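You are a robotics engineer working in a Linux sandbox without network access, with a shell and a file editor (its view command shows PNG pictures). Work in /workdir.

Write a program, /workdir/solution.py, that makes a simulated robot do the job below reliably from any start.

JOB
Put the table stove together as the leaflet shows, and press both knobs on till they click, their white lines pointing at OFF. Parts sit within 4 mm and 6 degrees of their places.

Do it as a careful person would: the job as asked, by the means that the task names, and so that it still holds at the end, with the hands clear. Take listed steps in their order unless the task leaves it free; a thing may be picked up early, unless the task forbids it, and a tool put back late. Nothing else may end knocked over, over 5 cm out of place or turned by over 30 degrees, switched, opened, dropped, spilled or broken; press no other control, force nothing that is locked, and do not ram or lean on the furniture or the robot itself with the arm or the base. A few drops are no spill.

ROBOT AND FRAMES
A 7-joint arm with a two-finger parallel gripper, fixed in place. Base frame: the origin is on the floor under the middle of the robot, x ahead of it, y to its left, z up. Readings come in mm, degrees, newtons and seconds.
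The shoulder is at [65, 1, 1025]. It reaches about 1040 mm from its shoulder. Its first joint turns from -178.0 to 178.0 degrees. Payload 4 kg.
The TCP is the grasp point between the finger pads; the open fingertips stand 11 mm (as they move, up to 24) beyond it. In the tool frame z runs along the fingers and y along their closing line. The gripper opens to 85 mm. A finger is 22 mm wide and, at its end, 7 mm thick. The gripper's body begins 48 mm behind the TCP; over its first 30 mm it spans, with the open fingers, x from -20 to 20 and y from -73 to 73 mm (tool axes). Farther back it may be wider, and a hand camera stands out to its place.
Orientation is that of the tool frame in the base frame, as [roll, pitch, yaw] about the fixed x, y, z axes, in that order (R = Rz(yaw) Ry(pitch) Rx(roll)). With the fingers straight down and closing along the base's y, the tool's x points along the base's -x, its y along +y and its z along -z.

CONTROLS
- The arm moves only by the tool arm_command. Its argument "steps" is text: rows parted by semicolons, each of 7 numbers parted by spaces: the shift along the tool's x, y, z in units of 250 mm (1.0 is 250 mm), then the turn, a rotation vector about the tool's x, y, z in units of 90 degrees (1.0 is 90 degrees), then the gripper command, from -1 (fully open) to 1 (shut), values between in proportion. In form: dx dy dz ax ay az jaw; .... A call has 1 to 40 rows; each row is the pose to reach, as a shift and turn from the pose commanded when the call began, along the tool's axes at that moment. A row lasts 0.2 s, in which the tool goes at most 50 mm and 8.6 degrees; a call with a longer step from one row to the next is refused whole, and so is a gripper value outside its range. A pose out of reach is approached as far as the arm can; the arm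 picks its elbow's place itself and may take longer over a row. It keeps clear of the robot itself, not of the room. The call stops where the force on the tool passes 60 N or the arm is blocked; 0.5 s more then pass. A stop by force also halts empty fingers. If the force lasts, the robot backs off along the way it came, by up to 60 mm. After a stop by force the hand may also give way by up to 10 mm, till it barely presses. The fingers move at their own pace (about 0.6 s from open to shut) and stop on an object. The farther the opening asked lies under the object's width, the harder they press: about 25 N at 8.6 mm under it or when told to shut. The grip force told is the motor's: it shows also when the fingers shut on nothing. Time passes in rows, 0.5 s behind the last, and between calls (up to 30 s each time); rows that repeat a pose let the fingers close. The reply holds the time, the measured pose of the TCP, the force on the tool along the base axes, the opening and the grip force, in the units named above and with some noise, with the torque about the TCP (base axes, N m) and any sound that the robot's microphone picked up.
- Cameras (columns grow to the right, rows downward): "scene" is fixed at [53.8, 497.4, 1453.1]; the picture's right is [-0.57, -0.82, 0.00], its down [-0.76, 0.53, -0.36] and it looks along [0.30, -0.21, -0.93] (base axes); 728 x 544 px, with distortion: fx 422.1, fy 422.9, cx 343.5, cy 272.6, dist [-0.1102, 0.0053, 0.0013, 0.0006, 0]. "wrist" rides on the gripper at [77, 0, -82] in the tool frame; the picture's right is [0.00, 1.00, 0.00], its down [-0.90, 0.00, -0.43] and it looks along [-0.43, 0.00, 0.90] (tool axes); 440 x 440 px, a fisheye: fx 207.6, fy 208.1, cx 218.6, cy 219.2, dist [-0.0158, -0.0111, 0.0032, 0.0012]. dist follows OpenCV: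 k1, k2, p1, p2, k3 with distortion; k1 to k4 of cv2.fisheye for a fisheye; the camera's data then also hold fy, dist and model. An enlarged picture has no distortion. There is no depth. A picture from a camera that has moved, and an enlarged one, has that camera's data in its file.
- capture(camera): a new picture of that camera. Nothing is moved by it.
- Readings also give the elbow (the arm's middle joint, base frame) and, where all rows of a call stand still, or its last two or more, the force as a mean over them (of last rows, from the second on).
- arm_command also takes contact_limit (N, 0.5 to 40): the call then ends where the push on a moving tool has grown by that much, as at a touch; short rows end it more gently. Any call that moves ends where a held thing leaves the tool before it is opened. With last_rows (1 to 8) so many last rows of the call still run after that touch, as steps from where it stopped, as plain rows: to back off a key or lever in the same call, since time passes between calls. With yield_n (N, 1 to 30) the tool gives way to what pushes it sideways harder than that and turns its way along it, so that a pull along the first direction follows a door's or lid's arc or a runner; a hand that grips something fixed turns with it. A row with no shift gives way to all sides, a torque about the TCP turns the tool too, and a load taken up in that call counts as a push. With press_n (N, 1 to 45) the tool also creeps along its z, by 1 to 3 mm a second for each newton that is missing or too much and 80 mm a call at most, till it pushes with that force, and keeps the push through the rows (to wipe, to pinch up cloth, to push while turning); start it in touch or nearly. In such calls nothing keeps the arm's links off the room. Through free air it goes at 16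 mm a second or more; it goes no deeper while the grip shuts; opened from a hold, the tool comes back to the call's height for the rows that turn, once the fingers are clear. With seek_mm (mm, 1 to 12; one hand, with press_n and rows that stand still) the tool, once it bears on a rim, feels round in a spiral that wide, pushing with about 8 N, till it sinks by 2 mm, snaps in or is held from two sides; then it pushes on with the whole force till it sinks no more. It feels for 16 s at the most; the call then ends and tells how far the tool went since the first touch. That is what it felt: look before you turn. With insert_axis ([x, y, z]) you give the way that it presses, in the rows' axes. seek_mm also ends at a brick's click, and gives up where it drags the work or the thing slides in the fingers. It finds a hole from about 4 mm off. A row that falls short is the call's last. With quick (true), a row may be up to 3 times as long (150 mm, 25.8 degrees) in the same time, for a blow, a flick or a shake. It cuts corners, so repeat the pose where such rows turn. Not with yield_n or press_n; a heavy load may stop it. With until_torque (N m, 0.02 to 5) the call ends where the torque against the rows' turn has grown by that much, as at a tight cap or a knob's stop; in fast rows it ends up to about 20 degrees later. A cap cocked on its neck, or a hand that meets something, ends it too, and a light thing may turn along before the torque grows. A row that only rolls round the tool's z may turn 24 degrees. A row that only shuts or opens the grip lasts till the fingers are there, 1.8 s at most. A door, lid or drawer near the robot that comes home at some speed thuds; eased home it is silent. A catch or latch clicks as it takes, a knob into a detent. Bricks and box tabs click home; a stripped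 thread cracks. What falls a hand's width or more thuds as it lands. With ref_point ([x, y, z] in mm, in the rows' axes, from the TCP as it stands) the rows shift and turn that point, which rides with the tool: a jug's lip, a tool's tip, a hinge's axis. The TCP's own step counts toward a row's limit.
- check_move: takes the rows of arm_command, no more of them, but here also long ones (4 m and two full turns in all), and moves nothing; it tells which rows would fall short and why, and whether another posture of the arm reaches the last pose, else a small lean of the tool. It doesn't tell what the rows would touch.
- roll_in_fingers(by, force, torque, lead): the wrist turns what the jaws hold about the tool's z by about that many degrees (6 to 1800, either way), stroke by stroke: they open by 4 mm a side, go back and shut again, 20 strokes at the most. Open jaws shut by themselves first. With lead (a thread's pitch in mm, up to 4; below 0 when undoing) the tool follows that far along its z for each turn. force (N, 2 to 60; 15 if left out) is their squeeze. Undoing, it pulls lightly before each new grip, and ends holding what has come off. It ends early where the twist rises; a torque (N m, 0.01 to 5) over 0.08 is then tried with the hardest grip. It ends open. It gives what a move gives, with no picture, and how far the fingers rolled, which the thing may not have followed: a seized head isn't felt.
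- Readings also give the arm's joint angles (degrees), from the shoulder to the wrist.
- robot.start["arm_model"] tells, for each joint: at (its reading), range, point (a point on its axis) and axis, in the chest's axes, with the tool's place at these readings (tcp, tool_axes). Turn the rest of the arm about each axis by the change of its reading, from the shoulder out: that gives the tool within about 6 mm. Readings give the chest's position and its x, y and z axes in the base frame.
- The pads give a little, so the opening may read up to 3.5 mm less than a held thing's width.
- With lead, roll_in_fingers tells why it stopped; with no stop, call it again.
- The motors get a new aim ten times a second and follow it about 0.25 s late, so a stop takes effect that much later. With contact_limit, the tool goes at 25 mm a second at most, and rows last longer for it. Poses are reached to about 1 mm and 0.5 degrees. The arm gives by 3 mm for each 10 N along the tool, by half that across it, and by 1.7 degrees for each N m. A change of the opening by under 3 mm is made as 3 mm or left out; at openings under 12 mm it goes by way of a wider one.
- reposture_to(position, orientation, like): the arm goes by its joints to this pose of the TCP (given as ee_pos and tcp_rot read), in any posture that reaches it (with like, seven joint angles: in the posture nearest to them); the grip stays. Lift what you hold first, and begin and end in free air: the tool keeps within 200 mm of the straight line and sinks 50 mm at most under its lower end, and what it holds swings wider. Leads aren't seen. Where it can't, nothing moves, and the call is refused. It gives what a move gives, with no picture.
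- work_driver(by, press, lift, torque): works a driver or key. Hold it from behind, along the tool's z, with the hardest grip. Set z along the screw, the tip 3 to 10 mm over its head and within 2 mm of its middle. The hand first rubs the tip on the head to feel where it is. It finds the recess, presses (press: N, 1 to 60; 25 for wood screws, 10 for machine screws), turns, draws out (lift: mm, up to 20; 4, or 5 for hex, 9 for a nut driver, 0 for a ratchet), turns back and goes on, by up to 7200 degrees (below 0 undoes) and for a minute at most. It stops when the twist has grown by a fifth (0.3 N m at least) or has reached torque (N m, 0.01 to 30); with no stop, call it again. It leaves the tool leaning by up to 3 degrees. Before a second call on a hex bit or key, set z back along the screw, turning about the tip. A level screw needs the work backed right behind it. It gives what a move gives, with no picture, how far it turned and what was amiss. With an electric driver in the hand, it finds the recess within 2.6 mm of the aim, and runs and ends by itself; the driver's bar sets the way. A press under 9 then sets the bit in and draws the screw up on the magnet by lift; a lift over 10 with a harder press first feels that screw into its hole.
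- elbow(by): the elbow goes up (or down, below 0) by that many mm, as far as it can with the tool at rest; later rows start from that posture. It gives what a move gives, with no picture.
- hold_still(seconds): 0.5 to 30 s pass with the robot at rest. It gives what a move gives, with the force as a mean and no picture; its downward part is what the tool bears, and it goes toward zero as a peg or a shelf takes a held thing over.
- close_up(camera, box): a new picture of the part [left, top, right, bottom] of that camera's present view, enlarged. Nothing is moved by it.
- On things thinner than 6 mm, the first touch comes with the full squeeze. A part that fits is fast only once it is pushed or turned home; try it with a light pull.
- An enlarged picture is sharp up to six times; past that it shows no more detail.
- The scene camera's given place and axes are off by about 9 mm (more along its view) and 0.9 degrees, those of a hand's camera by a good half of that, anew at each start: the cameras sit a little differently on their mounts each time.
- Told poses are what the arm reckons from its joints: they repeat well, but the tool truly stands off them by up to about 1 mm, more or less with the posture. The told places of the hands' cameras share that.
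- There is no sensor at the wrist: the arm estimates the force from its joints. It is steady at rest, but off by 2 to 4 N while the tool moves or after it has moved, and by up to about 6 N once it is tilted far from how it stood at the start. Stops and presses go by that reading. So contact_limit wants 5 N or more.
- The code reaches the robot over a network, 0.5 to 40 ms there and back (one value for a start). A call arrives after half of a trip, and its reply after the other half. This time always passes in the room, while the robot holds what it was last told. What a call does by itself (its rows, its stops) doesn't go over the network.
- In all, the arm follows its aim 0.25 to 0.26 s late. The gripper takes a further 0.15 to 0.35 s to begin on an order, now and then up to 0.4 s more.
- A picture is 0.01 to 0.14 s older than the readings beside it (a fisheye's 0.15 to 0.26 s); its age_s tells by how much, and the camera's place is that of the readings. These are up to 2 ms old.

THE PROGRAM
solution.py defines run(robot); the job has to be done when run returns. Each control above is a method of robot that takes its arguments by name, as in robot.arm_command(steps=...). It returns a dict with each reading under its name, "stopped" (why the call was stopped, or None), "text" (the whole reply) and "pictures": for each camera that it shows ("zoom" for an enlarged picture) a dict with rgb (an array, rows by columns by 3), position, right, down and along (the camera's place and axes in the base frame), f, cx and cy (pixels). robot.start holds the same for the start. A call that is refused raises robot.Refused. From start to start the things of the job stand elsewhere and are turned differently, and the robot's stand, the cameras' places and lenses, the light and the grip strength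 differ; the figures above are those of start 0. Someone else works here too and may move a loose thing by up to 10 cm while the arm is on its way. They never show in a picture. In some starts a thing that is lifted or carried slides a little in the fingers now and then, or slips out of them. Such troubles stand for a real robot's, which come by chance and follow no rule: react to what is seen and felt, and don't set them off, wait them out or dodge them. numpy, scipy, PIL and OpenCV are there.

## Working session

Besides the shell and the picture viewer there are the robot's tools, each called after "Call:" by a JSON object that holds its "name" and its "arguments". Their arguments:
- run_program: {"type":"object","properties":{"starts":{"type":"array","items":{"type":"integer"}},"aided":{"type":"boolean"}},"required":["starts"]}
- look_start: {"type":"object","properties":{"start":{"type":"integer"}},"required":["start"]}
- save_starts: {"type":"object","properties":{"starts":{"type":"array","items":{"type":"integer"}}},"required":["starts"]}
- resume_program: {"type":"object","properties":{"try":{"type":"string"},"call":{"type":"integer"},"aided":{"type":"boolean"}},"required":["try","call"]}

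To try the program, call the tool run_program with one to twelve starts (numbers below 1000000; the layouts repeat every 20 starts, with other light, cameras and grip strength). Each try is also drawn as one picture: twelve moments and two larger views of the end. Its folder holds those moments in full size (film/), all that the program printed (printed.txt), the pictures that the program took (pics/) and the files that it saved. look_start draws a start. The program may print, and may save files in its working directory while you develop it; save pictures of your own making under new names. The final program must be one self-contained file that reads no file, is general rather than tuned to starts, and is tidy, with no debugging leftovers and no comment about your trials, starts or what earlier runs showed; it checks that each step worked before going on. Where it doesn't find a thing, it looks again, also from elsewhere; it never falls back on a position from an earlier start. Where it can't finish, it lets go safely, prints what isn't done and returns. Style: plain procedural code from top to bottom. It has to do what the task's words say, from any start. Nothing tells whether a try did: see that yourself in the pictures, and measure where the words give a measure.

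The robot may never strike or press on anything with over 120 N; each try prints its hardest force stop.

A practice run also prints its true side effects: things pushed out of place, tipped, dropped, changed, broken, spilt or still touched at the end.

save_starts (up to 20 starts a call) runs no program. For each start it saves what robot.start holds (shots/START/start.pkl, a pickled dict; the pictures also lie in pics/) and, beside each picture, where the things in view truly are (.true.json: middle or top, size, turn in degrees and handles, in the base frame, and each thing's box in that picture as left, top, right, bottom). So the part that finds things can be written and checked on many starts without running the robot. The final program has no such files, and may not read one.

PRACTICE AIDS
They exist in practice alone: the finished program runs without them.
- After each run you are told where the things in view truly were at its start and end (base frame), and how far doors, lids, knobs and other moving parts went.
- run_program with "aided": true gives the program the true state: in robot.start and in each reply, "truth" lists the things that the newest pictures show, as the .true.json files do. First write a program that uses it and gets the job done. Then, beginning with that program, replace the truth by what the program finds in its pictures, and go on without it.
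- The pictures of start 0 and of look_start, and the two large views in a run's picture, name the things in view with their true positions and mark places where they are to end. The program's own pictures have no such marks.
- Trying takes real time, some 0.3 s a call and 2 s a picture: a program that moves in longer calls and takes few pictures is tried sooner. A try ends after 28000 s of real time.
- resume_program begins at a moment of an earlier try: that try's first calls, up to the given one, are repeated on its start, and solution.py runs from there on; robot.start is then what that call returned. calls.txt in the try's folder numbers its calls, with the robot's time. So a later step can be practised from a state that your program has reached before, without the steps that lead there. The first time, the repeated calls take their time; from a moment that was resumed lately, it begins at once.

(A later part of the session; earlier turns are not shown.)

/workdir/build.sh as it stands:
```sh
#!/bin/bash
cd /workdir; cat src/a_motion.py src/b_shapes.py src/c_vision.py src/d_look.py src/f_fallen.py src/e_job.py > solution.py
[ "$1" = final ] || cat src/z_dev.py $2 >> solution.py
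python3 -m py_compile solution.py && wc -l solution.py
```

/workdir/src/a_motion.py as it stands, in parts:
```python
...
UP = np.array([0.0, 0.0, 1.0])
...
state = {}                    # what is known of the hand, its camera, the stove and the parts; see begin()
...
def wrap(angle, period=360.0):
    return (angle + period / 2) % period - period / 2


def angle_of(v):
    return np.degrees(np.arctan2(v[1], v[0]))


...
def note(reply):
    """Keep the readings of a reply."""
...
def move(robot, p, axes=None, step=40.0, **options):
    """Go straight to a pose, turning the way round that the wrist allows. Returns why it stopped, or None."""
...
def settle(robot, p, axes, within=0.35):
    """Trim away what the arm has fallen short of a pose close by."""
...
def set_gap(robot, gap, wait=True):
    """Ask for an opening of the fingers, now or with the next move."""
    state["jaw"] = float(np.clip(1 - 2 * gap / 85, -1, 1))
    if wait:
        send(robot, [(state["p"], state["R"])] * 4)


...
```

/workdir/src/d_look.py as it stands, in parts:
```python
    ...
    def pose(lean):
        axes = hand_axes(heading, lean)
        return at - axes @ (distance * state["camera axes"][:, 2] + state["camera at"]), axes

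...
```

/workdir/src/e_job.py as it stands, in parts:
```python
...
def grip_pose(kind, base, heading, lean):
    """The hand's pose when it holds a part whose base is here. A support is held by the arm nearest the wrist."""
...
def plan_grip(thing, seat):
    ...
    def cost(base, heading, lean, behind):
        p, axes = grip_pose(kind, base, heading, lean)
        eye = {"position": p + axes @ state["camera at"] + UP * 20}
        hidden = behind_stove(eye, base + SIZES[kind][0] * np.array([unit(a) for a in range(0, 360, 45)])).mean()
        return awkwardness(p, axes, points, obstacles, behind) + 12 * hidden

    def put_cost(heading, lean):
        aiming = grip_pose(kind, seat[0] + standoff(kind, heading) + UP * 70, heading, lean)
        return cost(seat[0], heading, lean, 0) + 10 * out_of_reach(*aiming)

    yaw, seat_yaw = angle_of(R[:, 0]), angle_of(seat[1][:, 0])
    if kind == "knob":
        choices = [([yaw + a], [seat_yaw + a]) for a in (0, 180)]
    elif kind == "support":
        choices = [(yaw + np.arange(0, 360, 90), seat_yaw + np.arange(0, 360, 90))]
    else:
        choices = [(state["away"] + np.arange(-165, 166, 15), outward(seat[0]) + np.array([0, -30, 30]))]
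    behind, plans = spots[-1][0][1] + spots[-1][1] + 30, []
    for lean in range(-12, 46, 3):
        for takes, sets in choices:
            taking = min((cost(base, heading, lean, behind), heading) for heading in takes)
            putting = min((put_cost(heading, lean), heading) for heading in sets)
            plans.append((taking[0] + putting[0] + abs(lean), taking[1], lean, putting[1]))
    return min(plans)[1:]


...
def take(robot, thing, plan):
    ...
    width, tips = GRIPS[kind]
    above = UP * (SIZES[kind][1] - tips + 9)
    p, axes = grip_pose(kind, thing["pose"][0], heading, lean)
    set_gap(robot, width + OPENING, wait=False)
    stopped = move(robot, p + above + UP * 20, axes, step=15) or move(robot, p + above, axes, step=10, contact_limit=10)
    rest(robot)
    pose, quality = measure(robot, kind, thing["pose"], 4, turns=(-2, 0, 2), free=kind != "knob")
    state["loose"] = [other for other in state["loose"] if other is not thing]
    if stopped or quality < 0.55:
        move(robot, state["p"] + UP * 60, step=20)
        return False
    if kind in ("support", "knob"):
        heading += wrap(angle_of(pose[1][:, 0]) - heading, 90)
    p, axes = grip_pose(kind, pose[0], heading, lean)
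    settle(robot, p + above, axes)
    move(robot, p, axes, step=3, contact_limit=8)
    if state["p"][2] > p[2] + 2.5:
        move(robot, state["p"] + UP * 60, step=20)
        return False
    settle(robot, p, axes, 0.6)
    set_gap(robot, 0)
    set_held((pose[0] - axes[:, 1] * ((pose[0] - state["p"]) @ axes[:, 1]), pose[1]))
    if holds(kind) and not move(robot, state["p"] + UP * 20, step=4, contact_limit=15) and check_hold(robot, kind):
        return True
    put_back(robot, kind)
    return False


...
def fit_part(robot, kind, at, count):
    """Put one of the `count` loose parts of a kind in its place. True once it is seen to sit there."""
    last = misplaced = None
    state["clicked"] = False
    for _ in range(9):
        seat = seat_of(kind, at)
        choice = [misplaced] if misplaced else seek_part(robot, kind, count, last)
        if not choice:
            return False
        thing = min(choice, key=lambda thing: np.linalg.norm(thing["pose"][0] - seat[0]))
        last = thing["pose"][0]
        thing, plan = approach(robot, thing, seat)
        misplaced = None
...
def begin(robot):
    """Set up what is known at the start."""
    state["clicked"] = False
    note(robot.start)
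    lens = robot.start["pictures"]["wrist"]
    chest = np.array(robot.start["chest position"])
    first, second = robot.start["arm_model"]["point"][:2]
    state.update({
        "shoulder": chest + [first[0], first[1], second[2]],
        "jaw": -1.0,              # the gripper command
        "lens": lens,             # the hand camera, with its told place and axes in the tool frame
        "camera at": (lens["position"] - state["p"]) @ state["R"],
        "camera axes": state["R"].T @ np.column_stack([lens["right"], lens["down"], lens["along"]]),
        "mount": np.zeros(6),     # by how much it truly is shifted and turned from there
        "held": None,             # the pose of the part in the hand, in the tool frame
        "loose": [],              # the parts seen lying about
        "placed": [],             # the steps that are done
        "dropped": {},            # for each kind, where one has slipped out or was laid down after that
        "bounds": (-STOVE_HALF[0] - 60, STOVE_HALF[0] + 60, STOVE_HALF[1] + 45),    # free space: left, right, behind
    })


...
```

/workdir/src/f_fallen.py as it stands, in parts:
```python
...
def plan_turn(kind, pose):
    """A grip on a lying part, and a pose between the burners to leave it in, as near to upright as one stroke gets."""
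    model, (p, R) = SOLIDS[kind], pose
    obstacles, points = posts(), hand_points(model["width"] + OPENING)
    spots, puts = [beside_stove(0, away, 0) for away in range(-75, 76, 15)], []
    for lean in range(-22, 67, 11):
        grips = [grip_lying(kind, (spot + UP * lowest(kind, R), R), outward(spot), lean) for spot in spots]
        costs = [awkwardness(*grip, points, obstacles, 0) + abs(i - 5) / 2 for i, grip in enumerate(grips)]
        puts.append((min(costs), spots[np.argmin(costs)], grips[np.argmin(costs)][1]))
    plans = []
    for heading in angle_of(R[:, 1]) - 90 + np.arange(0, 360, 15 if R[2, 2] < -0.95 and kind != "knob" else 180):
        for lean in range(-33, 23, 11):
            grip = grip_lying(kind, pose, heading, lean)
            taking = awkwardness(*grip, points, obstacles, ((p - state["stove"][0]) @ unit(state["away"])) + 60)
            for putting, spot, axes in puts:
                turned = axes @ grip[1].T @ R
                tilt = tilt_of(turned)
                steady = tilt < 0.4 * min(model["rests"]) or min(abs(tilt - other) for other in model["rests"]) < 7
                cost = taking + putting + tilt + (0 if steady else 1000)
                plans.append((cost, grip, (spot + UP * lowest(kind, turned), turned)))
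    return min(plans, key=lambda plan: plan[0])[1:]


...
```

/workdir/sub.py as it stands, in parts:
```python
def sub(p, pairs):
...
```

```bash
cd /workdir && python3 - <<'P'
from sub import sub
sub('src/e_job.py',[
('''    def put_cost(heading, lean):''','''    def take_cost(heading, lean):
        barred = sum(abs(wrap(heading - other, 180)) < 25 for other in state["barred"])
        return cost(base, heading, lean, spots[-1][0][1] + spots[-1][1] + 30) + 40 * barred

    def put_cost(heading, lean):'''),
('''    behind, plans = spots[-1][0][1] + spots[-1][1] + 30, []
''','''    plans = []
'''),
('min((cost(base, heading, lean, behind), heading) for heading in takes)','min((take_cost(heading, lean), heading) for heading in takes)'),
(('''    if stopped or quality < 0.55:''','''    settle(robot, p, axes, 0.6)
    set_gap(robot, 0)'''),'''    if not stopped and quality > 0.55:
        if kind in ("support", "knob"):
            heading += wrap(angle_of(pose[1][:, 0]) - heading, 90)
        p, axes = grip_pose(kind, pose[0], heading, lean)
        settle(robot, p + above, axes)
        move(robot, p, axes, step=3, contact_limit=8)
        stopped = state["p"][2] > p[2] + 2.5
    if stopped:
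        state["barred"].append(heading)
    if stopped or quality <= 0.55:
        move(robot, state["p"] + UP * 60, step=20)
        return False
'''),
('''    state["clicked"] = False
    for _ in range(9):''','''    state.update(clicked=False, barred=[])
    for _ in range(9):'''),
('''        "dropped": {}, ''','''        "barred": [],             # the headings from which the hand met something on its way to the present part
        "dropped": {}, '''),
('''    state["clicked"] = False
    note(robot.start)''','''    state["clicked"] = False      # whether a click has been heard in the present step
    note(robot.start)'''),
])
P
./build.sh dev; grep -n -A36 "^def take" src/e_job.py
```

```text
1473 solution.py
171:def take(robot, thing, plan):
172-    """Look once more from just above the part, grip it and lift it. True if it is in the hand."""
173-    kind, (heading, lean, _) = thing["kind"], plan
174-    width, tips = GRIPS[kind]
175-    above = UP * (SIZES[kind][1] - tips + 9)
176-    p, axes = grip_pose(kind, thing["pose"][0], heading, lean)
177-    set_gap(robot, width + OPENING, wait=False)
178-    stopped = move(robot, p + above + UP * 20, axes, step=15) or move(robot, p + above, axes, step=10, contact_limit=10)
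179-    rest(robot)
180-    pose, quality = measure(robot, kind, thing["pose"], 4, turns=(-2, 0, 2), free=kind != "knob")
181-    state["loose"] = [other for other in state["loose"] if other is not thing]
182-    if not stopped and quality > 0.55:
183-        if kind in ("support", "knob"):
184-            heading += wrap(angle_of(pose[1][:, 0]) - heading, 90)
185-        p, axes = grip_pose(kind, pose[0], heading, lean)
186-        settle(robot, p + above, axes)
187-        move(robot, p, axes, step=3, contact_limit=8)
188-        stopped = state["p"][2] > p[2] + 2.5
189-    if stopped:
190-        state["barred"].append(heading)
191-    if stopped or quality <= 0.55:
192-        move(robot, state["p"] + UP * 60, step=20)
193-        return False
194-    settle(robot, p, axes, 0.6)
195-    set_gap(robot, 0)
196-    set_held((pose[0] - axes[:, 1] * ((pose[0] - state["p"]) @ axes[:, 1]), pose[1]))
197-    if holds(kind) and not move(robot, state["p"] + UP * 20, step=4, contact_limit=15) and check_hold(robot, kind):
198-        return True
199-    put_back(robot, kind)
200-    return False
201-
202-
203-def put_back(robot, kind):
204-    """Lower whatever the fingers still hold until it stands, and let go."""
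205-    rest(robot)
206-    if holds(kind):
207-        move(robot, state["p"] - UP * (held_pose()[0][2] - table_height() + 2), step=3, contact_limit=7)
```

Call:
{"name": "run_program", "arguments": {"starts": [124,125,126,127,128,129,130,131,132,133,134,135]}}

```text
start 124: the program ran to its end; ended at 544 s after 468 calls; force stops 0; side effects: none; picture: runs/028_start124/film.png
truly, at the start (base frame, mm): table stove middle [444.0, 446.0, 782.0], turned -46.0 degrees; drip tray middle [51.0, 601.0, 746.0], turned 122.0 degrees; large burner cup middle [153.0, 458.0, 756.0], turned 62.0 degrees; large burner head middle [243.0, 357.0, 749.0], turned -69.0 degrees; pan support middle [304.0, 848.0, 772.0], turned -39.0 degrees; drip tray middle [635.0, -26.0, 746.0], turned -27.0 degrees; small burner cup middle [440.0, 99.0, 756.0], turned 87.0 degrees; small burner head middle [368.0, 157.0, 749.0], turned -31.0 degrees; pan support middle [755.0, 168.0, 772.0], turned -30.0 degrees; simmer cap middle [189.0, 306.0, 749.0], turned -48.0 degrees; stove knob middle [236.0, 243.0, 753.0], turned 110.0 degrees; stove knob middle [320.0, 219.0, 753.0], turned -50.0 degrees
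truly, at the end (base frame, mm): table stove middle [444.0, 446.0, 782.0], turned -46.0 degrees; drip tray middle [364.0, 571.0, 816.0], turned 96.0 degrees; large burner cup middle [364.0, 572.0, 828.0], turned 50.0 degrees; large burner head middle [364.0, 572.0, 847.0], turned -66.0 degrees; pan support middle [364.0, 572.0, 842.0], turned -46.0 degrees; drip tray middle [552.0, 378.0, 816.0], turned -19.0 degrees; small burner cup middle [552.0, 378.0, 828.0], turned 118.0 degrees; small burner head middle [553.0, 377.0, 847.0], turned -23.0 degrees; pan support middle [551.0, 377.0, 842.0], turned -46.0 degrees; simmer cap middle [364.0, 572.0, 858.0], turned -63.0 degrees; stove knob middle [400.0, 355.0, 824.0], turned -45.0 degrees; stove knob middle [337.0, 420.0, 824.0], turned -46.0 degrees
The stove is put together, with both knobs at OFF.

start 125: the program ran to its end; ended at 548 s after 453 calls; force stops 0; side effects: none; picture: runs/028_start125/film.png
truly, at the start (base frame, mm): table stove middle [592.0, 456.0, 782.0], turned 137.0 degrees; drip tray middle [121.0, 649.0, 746.0], turned -33.0 degrees; large burner cup middle [240.0, 503.0, 756.0], turned 66.0 degrees; large burner head middle [290.0, 417.0, 749.0], turned -65.0 degrees; pan support middle [375.0, 810.0, 772.0], turned 64.0 degrees; drip tray middle [767.0, 69.0, 746.0], turned -108.0 degrees; small burner cup middle [374.0, 279.0, 756.0], turned 137.0 degrees; small burner head middle [475.0, 197.0, 749.0], turned -91.0 degrees; pan support middle [927.0, 211.0, 772.0], turned 61.0 degrees; simmer cap middle [432.0, 308.0, 749.0], turned -138.0 degrees; stove knob middle [392.0, 378.0, 753.0], turned 130.0 degrees; stove knob middle [532.0, 246.0, 753.0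], turned -60.0 degrees
truly, at the end (base frame, mm): table stove middle [592.0, 456.0, 782.0], turned 137.0 degrees; drip tray middle [480.0, 518.0, 816.0], turned -44.0 degrees; large burner cup middle [678.0, 335.0, 828.0], turned 18.0 degrees; large burner head middle [679.0, 335.0, 847.0], turned -100.0 degrees; pan support middle [481.0, 518.0, 842.0], turned 47.0 degrees; drip tray middle [679.0, 335.0, 816.0], turned -80.0 degrees; small burner cup middle [481.0, 518.0, 828.0], turned 140.0 degrees; small burner head middle [481.0, 519.0, 847.0], turned -72.0 degrees; pan support middle [679.0, 334.0, 842.0], turned 47.0 degrees; simmer cap middle [679.0, 335.0, 858.0], turned -142.0 degrees; stove knob middle [631.0, 549.0, 824.0], turned 138.0 degrees; stove knob middle [697.0, 488.0, 824.0], turned 137.0 degrees; stove leaflet middle [791.0, 670.0, 873.0], turned -53.0 degrees
The stove is put together, with both knobs at OFF.

start 126: the program ran to its end; ended at 524 s after 446 calls; force stops 0; side effects: none; picture: runs/028_start126/film.png
truly, at the start (base frame, mm): table stove middle [540.0, 507.0, 782.0], turned -43.0 degrees; drip tray middle [109.0, 678.0, 746.0], turned 22.0 degrees; large burner cup middle [227.0, 451.0, 756.0], turned 42.0 degrees; large burner head middle [352.0, 387.0, 749.0], turned 47.0 degrees; pan support middle [293.0, 835.0, 772.0], turned 164.0 degrees; drip tray middle [691.0, 21.0, 746.0], turned 91.0 degrees; small burner cup middle [564.0, 160.0, 756.0], turned -59.0 degrees; small burner head middle [505.0, 205.0, 749.0], turned 144.0 degrees; pan support middle [911.0, 257.0, 772.0], turned -167.0 degrees; simmer cap middle [425.0, 333.0, 749.0], turned 123.0 degrees; stove knob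 middle [373.0, 274.0, 753.0], turned 179.0 degrees; stove knob middle [497.0, 288.0, 753.0], turned -48.0 degrees
truly, at the end (base frame, mm): table stove middle [540.0, 507.0, 782.0], turned -43.0 degrees; drip tray middle [455.0, 630.0, 816.0], turned 4.0 degrees; large burner cup middle [455.0, 630.0, 828.0], turned 24.0 degrees; large burner head middle [455.0, 631.0, 847.0], turned 58.0 degrees; pan support middle [455.0, 630.0, 842.0], turned 137.0 degrees; drip tray middle [650.0, 445.0, 816.0], turned 127.0 degrees; small burner cup middle [651.0, 445.0, 828.0], turned -39.0 degrees; small burner head middle [651.0, 444.0, 847.0], turned 150.0 degrees; pan support middle [651.0, 444.0, 842.0], turned 137.0 degrees; simmer cap middle [455.0, 631.0, 858.0], turned 136.0 degrees; stove knob middle [500.0, 415.0, 824.0], turned -43.0 degrees; stove knob middle [434.0, 477.0, 824.0], turned -43.0 degrees; stove leaflet middle [747.0, 713.0, 873.0], turned -52.0 degrees
The stove is put together, with both knobs at OFF.

start 127: the program ran to its end; ended at 554 s after 473 calls; force stops 0; side effects: none; picture: runs/028_start127/film.png
truly, at the start (base frame, mm): table stove middle [476.0, 511.0, 782.0], turned -49.0 degrees; drip tray middle [33.0, 665.0, 746.0], turned -136.0 degrees; large burner cup middle [118.0, 529.0, 756.0], turned -45.0 degrees; large burner head middle [233.0, 445.0, 749.0], turned -16.0 degrees; pan support middle [189.0, 805.0, 772.0], turned -19.0 degrees; drip tray middle [678.0, 97.0, 746.0], turned -150.0 degrees; small burner cup middle [520.0, 182.0, 756.0], turned 2.0 degrees; small burner head middle [419.0, 207.0, 749.0], turned -45.0 degrees; pan support middle [874.0, 262.0, 772.0], turned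 102.0 degrees; simmer cap middle [282.0, 392.0, 749.0], turned 91.0 degrees; stove knob middle [337.0, 338.0, 753.0], turned -39.0 degrees; stove knob middle [360.0, 268.0, 753.0], turned 69.0 degrees
truly, at the end (base frame, mm): table stove middle [476.0, 511.0, 782.0], turned -49.0 degrees; drip tray middle [402.0, 640.0, 816.0], turned -162.0 degrees; large burner cup middle [402.0, 641.0, 828.0], turned -69.0 degrees; large burner head middle [402.0, 641.0, 847.0], turned -25.0 degrees; pan support middle [402.0, 641.0, 842.0], turned -48.0 degrees; drip tray middle [580.0, 438.0, 816.0], turned -125.0 degrees; small burner cup middle [580.0, 438.0, 828.0], turned 31.0 degrees; small burner head middle [580.0, 439.0, 847.0], turned -31.0 degrees; pan support middle [582.0, 438.0, 842.0], turned 41.0 degrees; simmer cap middle [402.0, 641.0, 858.0], turned 96.0 degrees; stove knob middle [368.0, 490.0, 824.0], turned -48.0 degrees; stove knob middle [427.0, 423.0, 824.0], turned -49.0 degrees; stove leaflet middle [650.0, 756.0, 873.0], turned -51.0 degrees
The stove is put together, with both knobs at OFF.

start 128: the program ran to its end; ended at 550 s after 463 calls; force stops 0; side effects: none; picture: runs/028_start128/film.png
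truly, at the start (base frame, mm): table stove middle [503.0, 438.0, 782.0], turned -51.0 degrees; drip tray middle [83.0, 589.0, 746.0], turned 166.0 degrees; large burner cup middle [179.0, 433.0, 756.0], turned -43.0 degrees; large burner head middle [241.0, 378.0, 749.0], turned -30.0 degrees; pan support middle [263.0, 813.0, 772.0], turned 1.0 degrees; drip tray middle [683.0, 35.0, 746.0], turned 171.0 degrees; small burner cup middle [510.0, 109.0, 756.0], turned -133.0 degrees; small burner head middle [454.0, 175.0, 749.0], turned -38.0 degrees; pan support middle [870.0, 187.0, 772.0], turned -102.0 degrees; simmer cap middle [305.0, 309.0, 749.0], turned -49.0 degrees; stove knob middle [366.0, 289.0, 753.0], turned -29.0 degrees; stove knob middle [414.0, 236.0, 753.0], turned -75.0 degrees
truly, at the end (base frame, mm): table stove middle [503.0, 438.0, 782.0], turned -51.0 degrees; drip tray middle [434.0, 571.0, 816.0], turned 138.0 degrees; large burner cup middle [434.0, 571.0, 828.0], turned -70.0 degrees; large burner head middle [435.0, 570.0, 847.0], turned -43.0 degrees; pan support middle [435.0, 571.0, 842.0], turned 39.0 degrees; drip tray middle [606.0, 361.0, 816.0], turned -163.0 degrees; small burner cup middle [605.0, 360.0, 828.0], turned -109.0 degrees; small burner head middle [606.0, 360.0, 847.0], turned -28.0 degrees; pan support middle [606.0, 361.0, 842.0], turned -141.0 degrees; simmer cap middle [435.0, 570.0, 858.0], turned -32.0 degrees; stove knob middle [394.0, 421.0, 824.0], turned -51.0 degrees; stove knob middle [451.0, 352.0, 824.0], turned -51.0 degrees
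The stove is put together, with both knobs at OFF.

start 129: the program ran to its end; ended at 538 s after 449 calls; force stops 0; side effects: none; picture: runs/028_start129/film.png
truly, at the start (base frame, mm): table stove middle [569.0, 458.0, 782.0], turned -46.0 degrees; drip tray middle [138.0, 674.0, 746.0], turned -101.0 degrees; large burner cup middle [233.0, 509.0, 756.0], turned -71.0 degrees; large burner head middle [330.0, 397.0, 749.0], turned -114.0 degrees; pan support middle [300.0, 844.0, 772.0], turned 82.0 degrees; drip tray middle [750.0, 88.0, 746.0], turned -23.0 degrees; small burner cup middle [538.0, 188.0, 756.0], turned -99.0 degrees; small burner head middle [852.0, 279.0, 749.0], turned 110.0 degrees; pan support middle [969.0, 194.0, 772.0], turned -32.0 degrees; simmer cap middle [305.0, 319.0, 749.0], turned -121.0 degrees; stove knob middle [381.0, 310.0, 753.0], turned -26.0 degrees; stove knob middle [450.0, 264.0, 753.0], turned -140.0 degrees
truly, at the end (base frame, mm): table stove middle [569.0, 458.0, 782.0], turned -46.0 degrees; drip tray middle [489.0, 584.0, 816.0], turned -137.0 degrees; large burner cup middle [490.0, 584.0, 828.0], turned -91.0 degrees; large burner head middle [490.0, 584.0, 847.0], turned -119.0 degrees; pan support middle [489.0, 585.0, 842.0], turned 134.0 degrees; drip tray middle [678.0, 391.0, 816.0], turned -5.0 degrees; small burner cup middle [677.0, 390.0, 828.0], turned -81.0 degrees; small burner head middle [677.0, 391.0, 847.0], turned 98.0 degrees; pan support middle [678.0, 392.0, 842.0], turned -46.0 degrees; simmer cap middle [489.0, 585.0, 858.0], turned -127.0 degrees; stove knob middle [462.0, 432.0, 824.0], turned -46.0 degrees; stove knob middle [525.0, 368.0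, 824.0], turned -46.0 degrees; stove leaflet middle [713.0, 708.0, 873.0], turned -44.0 degrees
The stove is put together, with both knobs at OFF.

start 130: the program ran to its end; ended at 540 s after 449 calls; force stops 0; side effects: none; picture: runs/028_start130/film.png
truly, at the start (base frame, mm): table stove middle [378.0, 494.0, 782.0], turned -41.0 degrees; drip tray middle [-85.0, 709.0, 746.0], turned 116.0 degrees; large burner cup middle [17.0, 522.0, 756.0], turned 154.0 degrees; large burner head middle [93.0, 448.0, 749.0], turned -55.0 degrees; pan support middle [147.0, 836.0, 772.0], turned -51.0 degrees; drip tray middle [535.0, 114.0, 746.0], turned -52.0 degrees; small burner cup middle [379.0, 139.0, 756.0], turned -95.0 degrees; small burner head middle [344.0, 235.0, 749.0], turned 13.0 degrees; pan support middle [682.0, 218.0, 772.0], turned -47.0 degrees; simmer cap middle [169.0, 408.0, 749.0], turned -150.0 degrees; stove knob middle [189.0, 339.0, 753.0], turned -35.0 degrees; stove knob middle [249.0, 291.0, 753.0], turned 148.0 degrees
truly, at the end (base frame, mm): table stove middle [378.0, 494.0, 782.0], turned -41.0 degrees; drip tray middle [287.0, 612.0, 816.0], turned 107.0 degrees; large burner cup middle [287.0, 612.0, 828.0], turned 129.0 degrees; large burner head middle [287.0, 613.0, 847.0], turned -65.0 degrees; pan support middle [287.0, 613.0, 842.0], turned -41.0 degrees; drip tray middle [492.0, 436.0, 816.0], turned -26.0 degrees; small burner cup middle [492.0, 436.0, 828.0], turned -69.0 degrees; small burner head middle [491.0, 436.0, 847.0], turned 24.0 degrees; pan support middle [492.0, 437.0, 842.0], turned -41.0 degrees; simmer cap middle [287.0, 613.0, 858.0], turned -161.0 degrees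; stove knob middle [274.0, 459.0, 824.0], turned -40.0 degrees; stove knob middle [342.0, 400.0, 824.0], turned -40.0 degrees
The stove is put together, with both knobs at OFF.

start 131: the program ran to its end; ended at 249 s after 178 calls; force stops 0; side effects: none; picture: runs/028_start131/film.png
truly, at the start (base frame, mm): table stove middle [545.0, 402.0, 782.0], turned -45.0 degrees; drip tray middle [46.0, 647.0, 746.0], turned -136.0 degrees; large burner cup middle [126.0, 536.0, 756.0], turned 49.0 degrees; large burner head middle [246.0, 417.0, 749.0], turned -141.0 degrees; pan support middle [311.0, 841.0, 772.0], turned -67.0 degrees; drip tray middle [694.0, -64.0, 746.0], turned 73.0 degrees; small burner cup middle [629.0, 66.0, 756.0], turned 141.0 degrees; small burner head middle [553.0, 130.0, 749.0], turned 99.0 degrees; pan support middle [880.0, 159.0, 772.0], turned -82.0 degrees; simmer cap middle [225.0, 324.0, 749.0], turned 34.0 degrees; stove knob middle [316.0, 370.0, 753.0], turned -51.0 degrees; stove knob middle [401.0, 243.0, 753.0], turned -113.0 degrees
truly, at the end (base frame, mm): table stove middle [545.0, 402.0, 782.0], turned -45.0 degrees; drip tray middle [462.0, 526.0, 816.0], turned -143.0 degrees; large burner cup middle [126.0, 536.0, 756.0], turned 49.0 degrees; large burner head middle [246.0, 417.0, 749.0], turned -141.0 degrees; pan support middle [311.0, 841.0, 772.0], turned -67.0 degrees; drip tray middle [678.0, 1.0, 763.0], turned 78.0 degrees; small burner cup middle [629.0, 67.0, 756.0], turned 141.0 degrees; small burner head middle [553.0, 130.0, 749.0], turned 99.0 degrees; pan support middle [880.0, 159.0, 772.0], turned -82.0 degrees; simmer cap middle [225.0, 324.0, 749.0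], turned 34.0 degrees; stove knob middle [316.0, 370.0, 753.0], turned -51.0 degrees; stove knob middle [401.0, 243.0, 753.0], turned -113.0 degrees; stove leaflet middle [743.0, 598.0, 873.0], turned -41.0 degrees
Not done: tray, large cup, small cup, large head, small head, cap, support, support, knob, knob

start 132: the program ran to its end; ended at 531 s after 462 calls; force stops 0; side effects: none; picture: runs/028_start132/film.png
truly, at the start (base frame, mm): table stove middle [498.0, 456.0, 782.0], turned -49.0 degrees; drip tray middle [56.0, 621.0, 746.0], turned -34.0 degrees; large burner cup middle [138.0, 499.0, 756.0], turned -47.0 degrees; large burner head middle [205.0, 414.0, 749.0], turned -39.0 degrees; pan support middle [241.0, 772.0, 772.0], turned 70.0 degrees; drip tray middle [694.0, 52.0, 746.0], turned 137.0 degrees; small burner cup middle [516.0, 137.0, 756.0], turned -40.0 degrees; small burner head middle [455.0, 195.0, 749.0], turned 175.0 degrees; pan support middle [829.0, 239.0, 772.0], turned 129.0 degrees; simmer cap middle [261.0, 361.0, 749.0], turned 67.0 degrees; stove knob middle [334.0, 338.0, 753.0], turned 15.0 degrees; stove knob middle [361.0, 239.0, 753.0], turned -71.0 degrees
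truly, at the end (base frame, mm): table stove middle [498.0, 456.0, 782.0], turned -49.0 degrees; drip tray middle [427.0, 586.0, 816.0], turned -62.0 degrees; large burner cup middle [426.0, 587.0, 828.0], turned -75.0 degrees; large burner head middle [426.0, 587.0, 847.0], turned -51.0 degrees; pan support middle [427.0, 586.0, 842.0], turned 41.0 degrees; drip tray middle [602.0, 381.0, 816.0], turned 146.0 degrees; small burner cup middle [602.0, 382.0, 828.0], turned -18.0 degrees; small burner head middle [603.0, 382.0, 847.0], turned -175.0 degrees; pan support middle [602.0, 381.0, 842.0], turned 130.0 degrees; simmer cap middle [426.0, 587.0, 858.0], turned 70.0 degrees; stove knob middle [390.0, 436.0, 824.0], turned -49.0 degrees; stove knob middle [449.0, 368.0, 824.0], turned -49.0 degrees; stove leaflet middle [723.0, 645.0, 873.0], turned -38.0 degrees
The stove is put together, with both knobs at OFF.

start 133: the program ran to its end; ended at 540 s after 476 calls; force stops 0; side effects: none; picture: runs/028_start133/film.png
truly, at the start (base frame, mm): table stove middle [512.0, 482.0, 782.0], turned -42.0 degrees; drip tray middle [59.0, 645.0, 746.0], turned -82.0 degrees; large burner cup middle [166.0, 502.0, 756.0], turned -42.0 degrees; large burner head middle [240.0, 442.0, 749.0], turned -121.0 degrees; pan support middle [305.0, 848.0, 772.0], turned 22.0 degrees; drip tray middle [731.0, 87.0, 746.0], turned 104.0 degrees; small burner cup middle [525.0, 169.0, 756.0], turned -57.0 degrees; small burner head middle [464.0, 238.0, 749.0], turned 156.0 degrees; pan support middle [895.0, 242.0, 772.0], turned 162.0 degrees; simmer cap middle [286.0, 396.0, 749.0], turned -43.0 degrees; stove knob middle [338.0, 338.0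, 753.0], turned -36.0 degrees; stove knob middle [415.0, 295.0, 753.0], turned -85.0 degrees
truly, at the end (base frame, mm): table stove middle [512.0, 482.0, 782.0], turned -42.0 degrees; drip tray middle [423.0, 602.0, 816.0], turned -101.0 degrees; large burner cup middle [423.0, 602.0, 828.0], turned -102.0 degrees; large burner head middle [422.0, 602.0, 847.0], turned -140.0 degrees; pan support middle [423.0, 602.0, 842.0], turned 48.0 degrees; drip tray middle [624.0, 422.0, 816.0], turned 139.0 degrees; small burner cup middle [624.0, 422.0, 828.0], turned -39.0 degrees; small burner head middle [624.0, 422.0, 847.0], turned 159.0 degrees; pan support middle [624.0, 423.0, 842.0], turned 138.0 degrees; simmer cap middle [422.0, 602.0, 858.0], turned -47.0 degrees; stove knob middle [407.0, 448.0, 824.0], turned -41.0 degrees; stove knob middle [474.0, 388.0, 824.0], turned -42.0 degrees
The stove is put together, with both knobs at OFF.

start 134: the program ran to its end; ended at 605 s after 503 calls; force stops 0; side effects: none; picture: runs/028_start134/film.png
truly, at the start (base frame, mm): table stove middle [449.0, 584.0, 782.0], turned -44.0 degrees; drip tray middle [-20.0, 711.0, 746.0], turned -119.0 degrees; large burner cup middle [124.0, 550.0, 756.0], turned -142.0 degrees; large burner head middle [245.0, 485.0, 749.0], turned -50.0 degrees; pan support middle [165.0, 872.0, 772.0], turned -115.0 degrees; drip tray middle [710.0, 114.0, 746.0], turned -149.0 degrees; small burner cup middle [498.0, 228.0, 756.0], turned -157.0 degrees; small burner head middle [602.0, 250.0, 749.0], turned -14.0 degrees; pan support middle [886.0, 324.0, 772.0], turned 96.0 degrees; simmer cap middle [93.0, 612.0, 749.0], turned 56.0 degrees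; stove knob middle [377.0, 403.0, 753.0], turned 127.0 degrees; stove knob middle [396.0, 287.0, 753.0], turned 155.0 degrees
truly, at the end (base frame, mm): table stove middle [449.0, 584.0, 782.0], turned -44.0 degrees; drip tray middle [365.0, 706.0, 816.0], turned -144.0 degrees; large burner cup middle [364.0, 706.0, 828.0], turned -152.0 degrees; large burner head middle [364.0, 706.0, 847.0], turned -60.0 degrees; pan support middle [365.0, 707.0, 842.0], turned -134.0 degrees; drip tray middle [560.0, 520.0, 816.0], turned -120.0 degrees; small burner cup middle [560.0, 520.0, 828.0], turned -142.0 degrees; small burner head middle [560.0, 520.0, 847.0], turned 1.0 degrees; pan support middle [560.0, 520.0, 842.0], turned 47.0 degrees; simmer cap middle [365.0, 706.0, 858.0], turned 32.0 degrees; stove knob middle [343.0, 553.0, 824.0], turned -43.0 degrees; stove knob middle [408.0, 491.0, 824.0], turned -44.0 degrees
The stove is put together, with both knobs at OFF.

start 135: the program ran to its end; ended at 554 s after 468 calls; force stops 0; side effects: none; picture: runs/028_start135/film.png
truly, at the start (base frame, mm): table stove middle [529.0, 460.0, 782.0], turned -43.0 degrees; drip tray middle [92.0, 587.0, 746.0], turned 26.0 degrees; large burner cup middle [206.0, 443.0, 756.0], turned 36.0 degrees; large burner head middle [249.0, 376.0, 749.0], turned -45.0 degrees; pan support middle [297.0, 865.0, 772.0], turned -141.0 degrees; drip tray middle [704.0, 94.0, 746.0], turned 47.0 degrees; small burner cup middle [440.0, 147.0, 756.0], turned -39.0 degrees; small burner head middle [510.0, 184.0, 749.0], turned -68.0 degrees; pan support middle [875.0, 217.0, 772.0], turned -38.0 degrees; simmer cap middle [355.0, 352.0,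 749.0], turned -22.0 degrees; stove knob middle [303.0, 310.0, 753.0], turned -143.0 degrees; stove knob middle [374.0, 228.0, 753.0], turned -70.0 degrees
truly, at the end (base frame, mm): table stove middle [529.0, 460.0, 782.0], turned -43.0 degrees; drip tray middle [443.0, 581.0, 816.0], turned -10.0 degrees; large burner cup middle [443.0, 582.0, 828.0], turned 15.0 degrees; large burner head middle [443.0, 582.0, 847.0], turned -50.0 degrees; pan support middle [442.0, 581.0, 842.0], turned -134.0 degrees; drip tray middle [640.0, 398.0, 816.0], turned 79.0 degrees; small burner cup middle [641.0, 397.0, 828.0], turned -22.0 degrees; small burner head middle [641.0, 398.0, 847.0], turned -51.0 degrees; pan support middle [641.0, 397.0, 842.0], turned -43.0 degrees; simmer cap middle [443.0, 582.0, 858.0], turned -13.0 degrees; stove knob middle [424.0, 428.0, 824.0], turned -43.0 degrees; stove knob middle [489.0, 367.0, 824.0], turned -42.0 degrees; stove leaflet middle [676.0, 692.0, 873.0], turned -48.0 degrees
The stove is put together, with both knobs at OFF.
```

```bash
cd /workdir && ./rep.sh 028 | head -100; cat runs/028_start131/printed.txt | tail -30; ls runs/028_start131 runs/028_start131/film
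```

```text
== runs/028_start124 [468 p110] END 544.4 cpu 37
108: [270 p71] take  -> False 
  repostures 2
  hold support p94 [-2.1 -0.1  1.8] [ 0.  -2.1 -0. ] 0.79
  offsets 0.7 0.2 0.2 0.8 0.4 0.9 0.5 0.6 0.7 0.4 0.6
== runs/028_start125 [453 p102] END 547.6 cpu 33
  repostures 2
  hold knob p93 [1.7 0.4 1.1] [-0.1  0.1 -0. ] 0.95
  offsets 0.8 1.0 0.8 0.4 0.9 0.4 0.3 1.2 0.4 0.4 0.5
== runs/028_start126 [446 p103] END 523.6 cpu 33
  repostures 2
  hold small head p66 [ 0.  -0.2  2.9] [0.7 0.4 0.2] 0.97
  hold support p87 [-2.6  0.  -0.6] [-0.2 -1.7 -0.2] 0.65
  hold knob p94 [-1.4 -0.7  2.6] [ 0.4 -2.   0.1] 0.96
  offsets 0.4 0.5 0.5 0.5 1.1 0.2 1.1 1.0 0.6 0.1 0.5
== runs/028_start127 [473 p110] END 553.7 cpu 36
63: [176 p50] take  -> False 
  repostures 2
  hold tray p38 [0.2 0.3 4.7] [-0.1  0.1  0. ] 0.94
  hold support p94 [-1.9 -1.1 -0.5] [ 0.1 -0.2  0.1] 0.63
  offsets 0.4 0.5 0.3 0.7 0.4 0.8 0.1 0.9 1.1 0.3 0.0
== runs/028_start128 [463 p103] END 549.5 cpu 32
  repostures 3
  offsets 0.7 1.2 0.5 0.4 0.2 0.9 0.6 0.9 1.1 0.7 0.2
== runs/028_start129 [449 p105] END 538.2 cpu 34
  repostures 2
  offsets 0.4 1.0 0.6 0.7 0.2 0.4 0.5 1.7 2.2 0.3 0.2
== runs/028_start130 [449 p103] END 539.5 cpu 32
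  repostures 2
  hold knob p101 [-1.1 -1.2 -1.5] [ 0.4 -1.4  0.1] 0.93
  offsets 0.1 0.4 0.3 0.4 0.6 0.3 0.4 0.9 0.9 0.3 0.4
== runs/028_start131 [178 p62] END 248.8 cpu 36
35:  [114 p37] STOP stopped in row 5: the held thing left the tool; the commanded pose is now the measured one  [648.   57.1 865.1] [-1.7 -0.4  0.5] 3
36: [114 p37] set_in_place  -> False 
65:[174 p62] fit_part  -> False 
67: [175 p62] SHORT [839.9 238.8 980.3] [838.9 238.9 945.4] [2.1, 79.9, -62.6, 1.1, 19.6, 84.1, 70.5] t of reach, approached as far as the arm can: ro
  repostures 4
  offsets 0.2
== runs/028_start132 [462 p110] END 530.7 cpu 36
66: [176 p50] take  -> False 
  repostures 3
  offsets 0.8 0.4 0.7 0.5 1.0 0.8 0.8 1.2 0.2 0.2 0.2
== runs/028_start133 [476 p110] END 539.8 cpu 36
48: [142 p43] take  -> False 
  repostures 2
  offsets 1.1 0.4 0.8 0.0 0.6 0.6 0.1 0.7 0.1 0.6 0.6
== runs/028_start134 [503 p116] END 605.0 cpu 39
20:  [80 p30] STOP stopped in row 5: the held thing left the tool; the commanded pose is now the measured one  [-18.9 704.9 866.5] [-1.6  0.1 -1.3] 21
21: [80 p30] set_in_place  -> False 
164: [402 p98] take  -> False 
  repostures 2
  hold cap p79 [-0.9  0.2  2.2] [0.2 0.5 0.1] 0.87
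  hold support p93 [-3.1 -0.6  0.7] [ 0.1 -3.1  0.1] 0.64
  offsets 0.4 0.1 0.7 0.3 0.4 0.3 0.3 0.9 0.9 0.4 0.4
== runs/028_start135 [468 p109] END 554.1 cpu 36
140:  [345 p86] STOP stopped in row 8: the held thing left the tool; the commanded pose is now the measured one  [817.  209.1 972. ] [ 1.  -0.5  2.3] 
141: [345 p86] set_in_place  -> False 
142: [347 p86] SHORT [ 816.9  209.2 1037. ] [814.9 208.6 995.4] [16.9, 68.1, 16.9, 1.3, -13.5, 92.3, -9.1] out of reach, approached as far as the arm 
  repostures 2
  hold support p80 [-3.2  0.4  0.9] [ 0.1 -2.9  0. ] 0.73
  offsets 0.4 0.4 0.8 0.5 0.4 0.7 0.8 0.7 0.1 0.4 0.5
Not done: tray, large cup, small cup, large head, small head, cap, support, support, knob, knob
runs/028_start131:
calls.txt
film
film.png
joints.txt
log.txt
pics
printed.txt
solution.py
v001.jpg
v001.pkl
v002.jpg
v002.pkl
v003.jpg
v003.pkl
v004.jpg
v004.pkl
v005.jpg
v005.pkl
v006.jpg
v006.pkl
v007.jpg
v007.pkl
v008.jpg
v008.pkl
v009.jpg
v009.pkl
v010.jpg
v010.pkl
v011.jpg
v011.pkl
v012.jpg
v012.pkl
v013.jpg
v013.pkl
v014.jpg
v014.pkl
v015.jpg
v015.pkl
v016.jpg
v016.pkl
v017.jpg
v017.pkl
v018.jpg
v018.pkl
v019.jpg
v019.pkl
v020.jpg
v020.pkl
v021.jpg
v021.pkl
v022.jpg
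v022.pkl
v023.jpg
v023.pkl
v024.jpg
v024.pkl
v025.jpg
v025.pkl
v026.jpg
v026.pkl
v027.jpg
v027.pkl
v028.jpg
v028.pkl
v029.jpg
v029.pkl
v030.jpg
v030.pkl
v031.jpg
v031.pkl
v032.jpg
v032.pkl
v033.jpg
v033.pkl
v034.jpg
v034.pkl
v035.jpg
v035.pkl
v036.jpg
v036.pkl
v037.jpg
v037.pkl
v038.jpg
v038.pkl
v039.jpg
v039.pkl
v040.jpg
v040.pkl
v041.jpg
v041.pkl
v042.jpg
v042.pkl
v043.jpg
v043.pkl
v044.jpg
v044.pkl
v045.jpg
v045.pkl
v046.jpg
v046.pkl
v047.jpg
v047.pkl
v048.jpg
v048.pkl
v049.jpg
v049.pkl
v050.jpg
v050.pkl
v051.jpg
v051.pkl
v052.jpg
v052.pkl
v053.jpg
v053.pkl
v054.jpg
v054.pkl
v055.jpg
v055.pkl
v056.jpg
v056.pkl
v057.jpg
v057.pkl
v058.jpg
v058.pkl
v059.jpg
v059.pkl
v060.jpg
v060.pkl
v061.jpg
v061.pkl
v062.jpg
v062.pkl

runs/028_start131/film:
00_0s.png
01_17s.png
02_35s.png
03_53s.png
04_71s.png
05_89s.png
06_107s.png
07_134s.png
08_157s.png
09_177s.png
10_207s.png
11_249s.png
```

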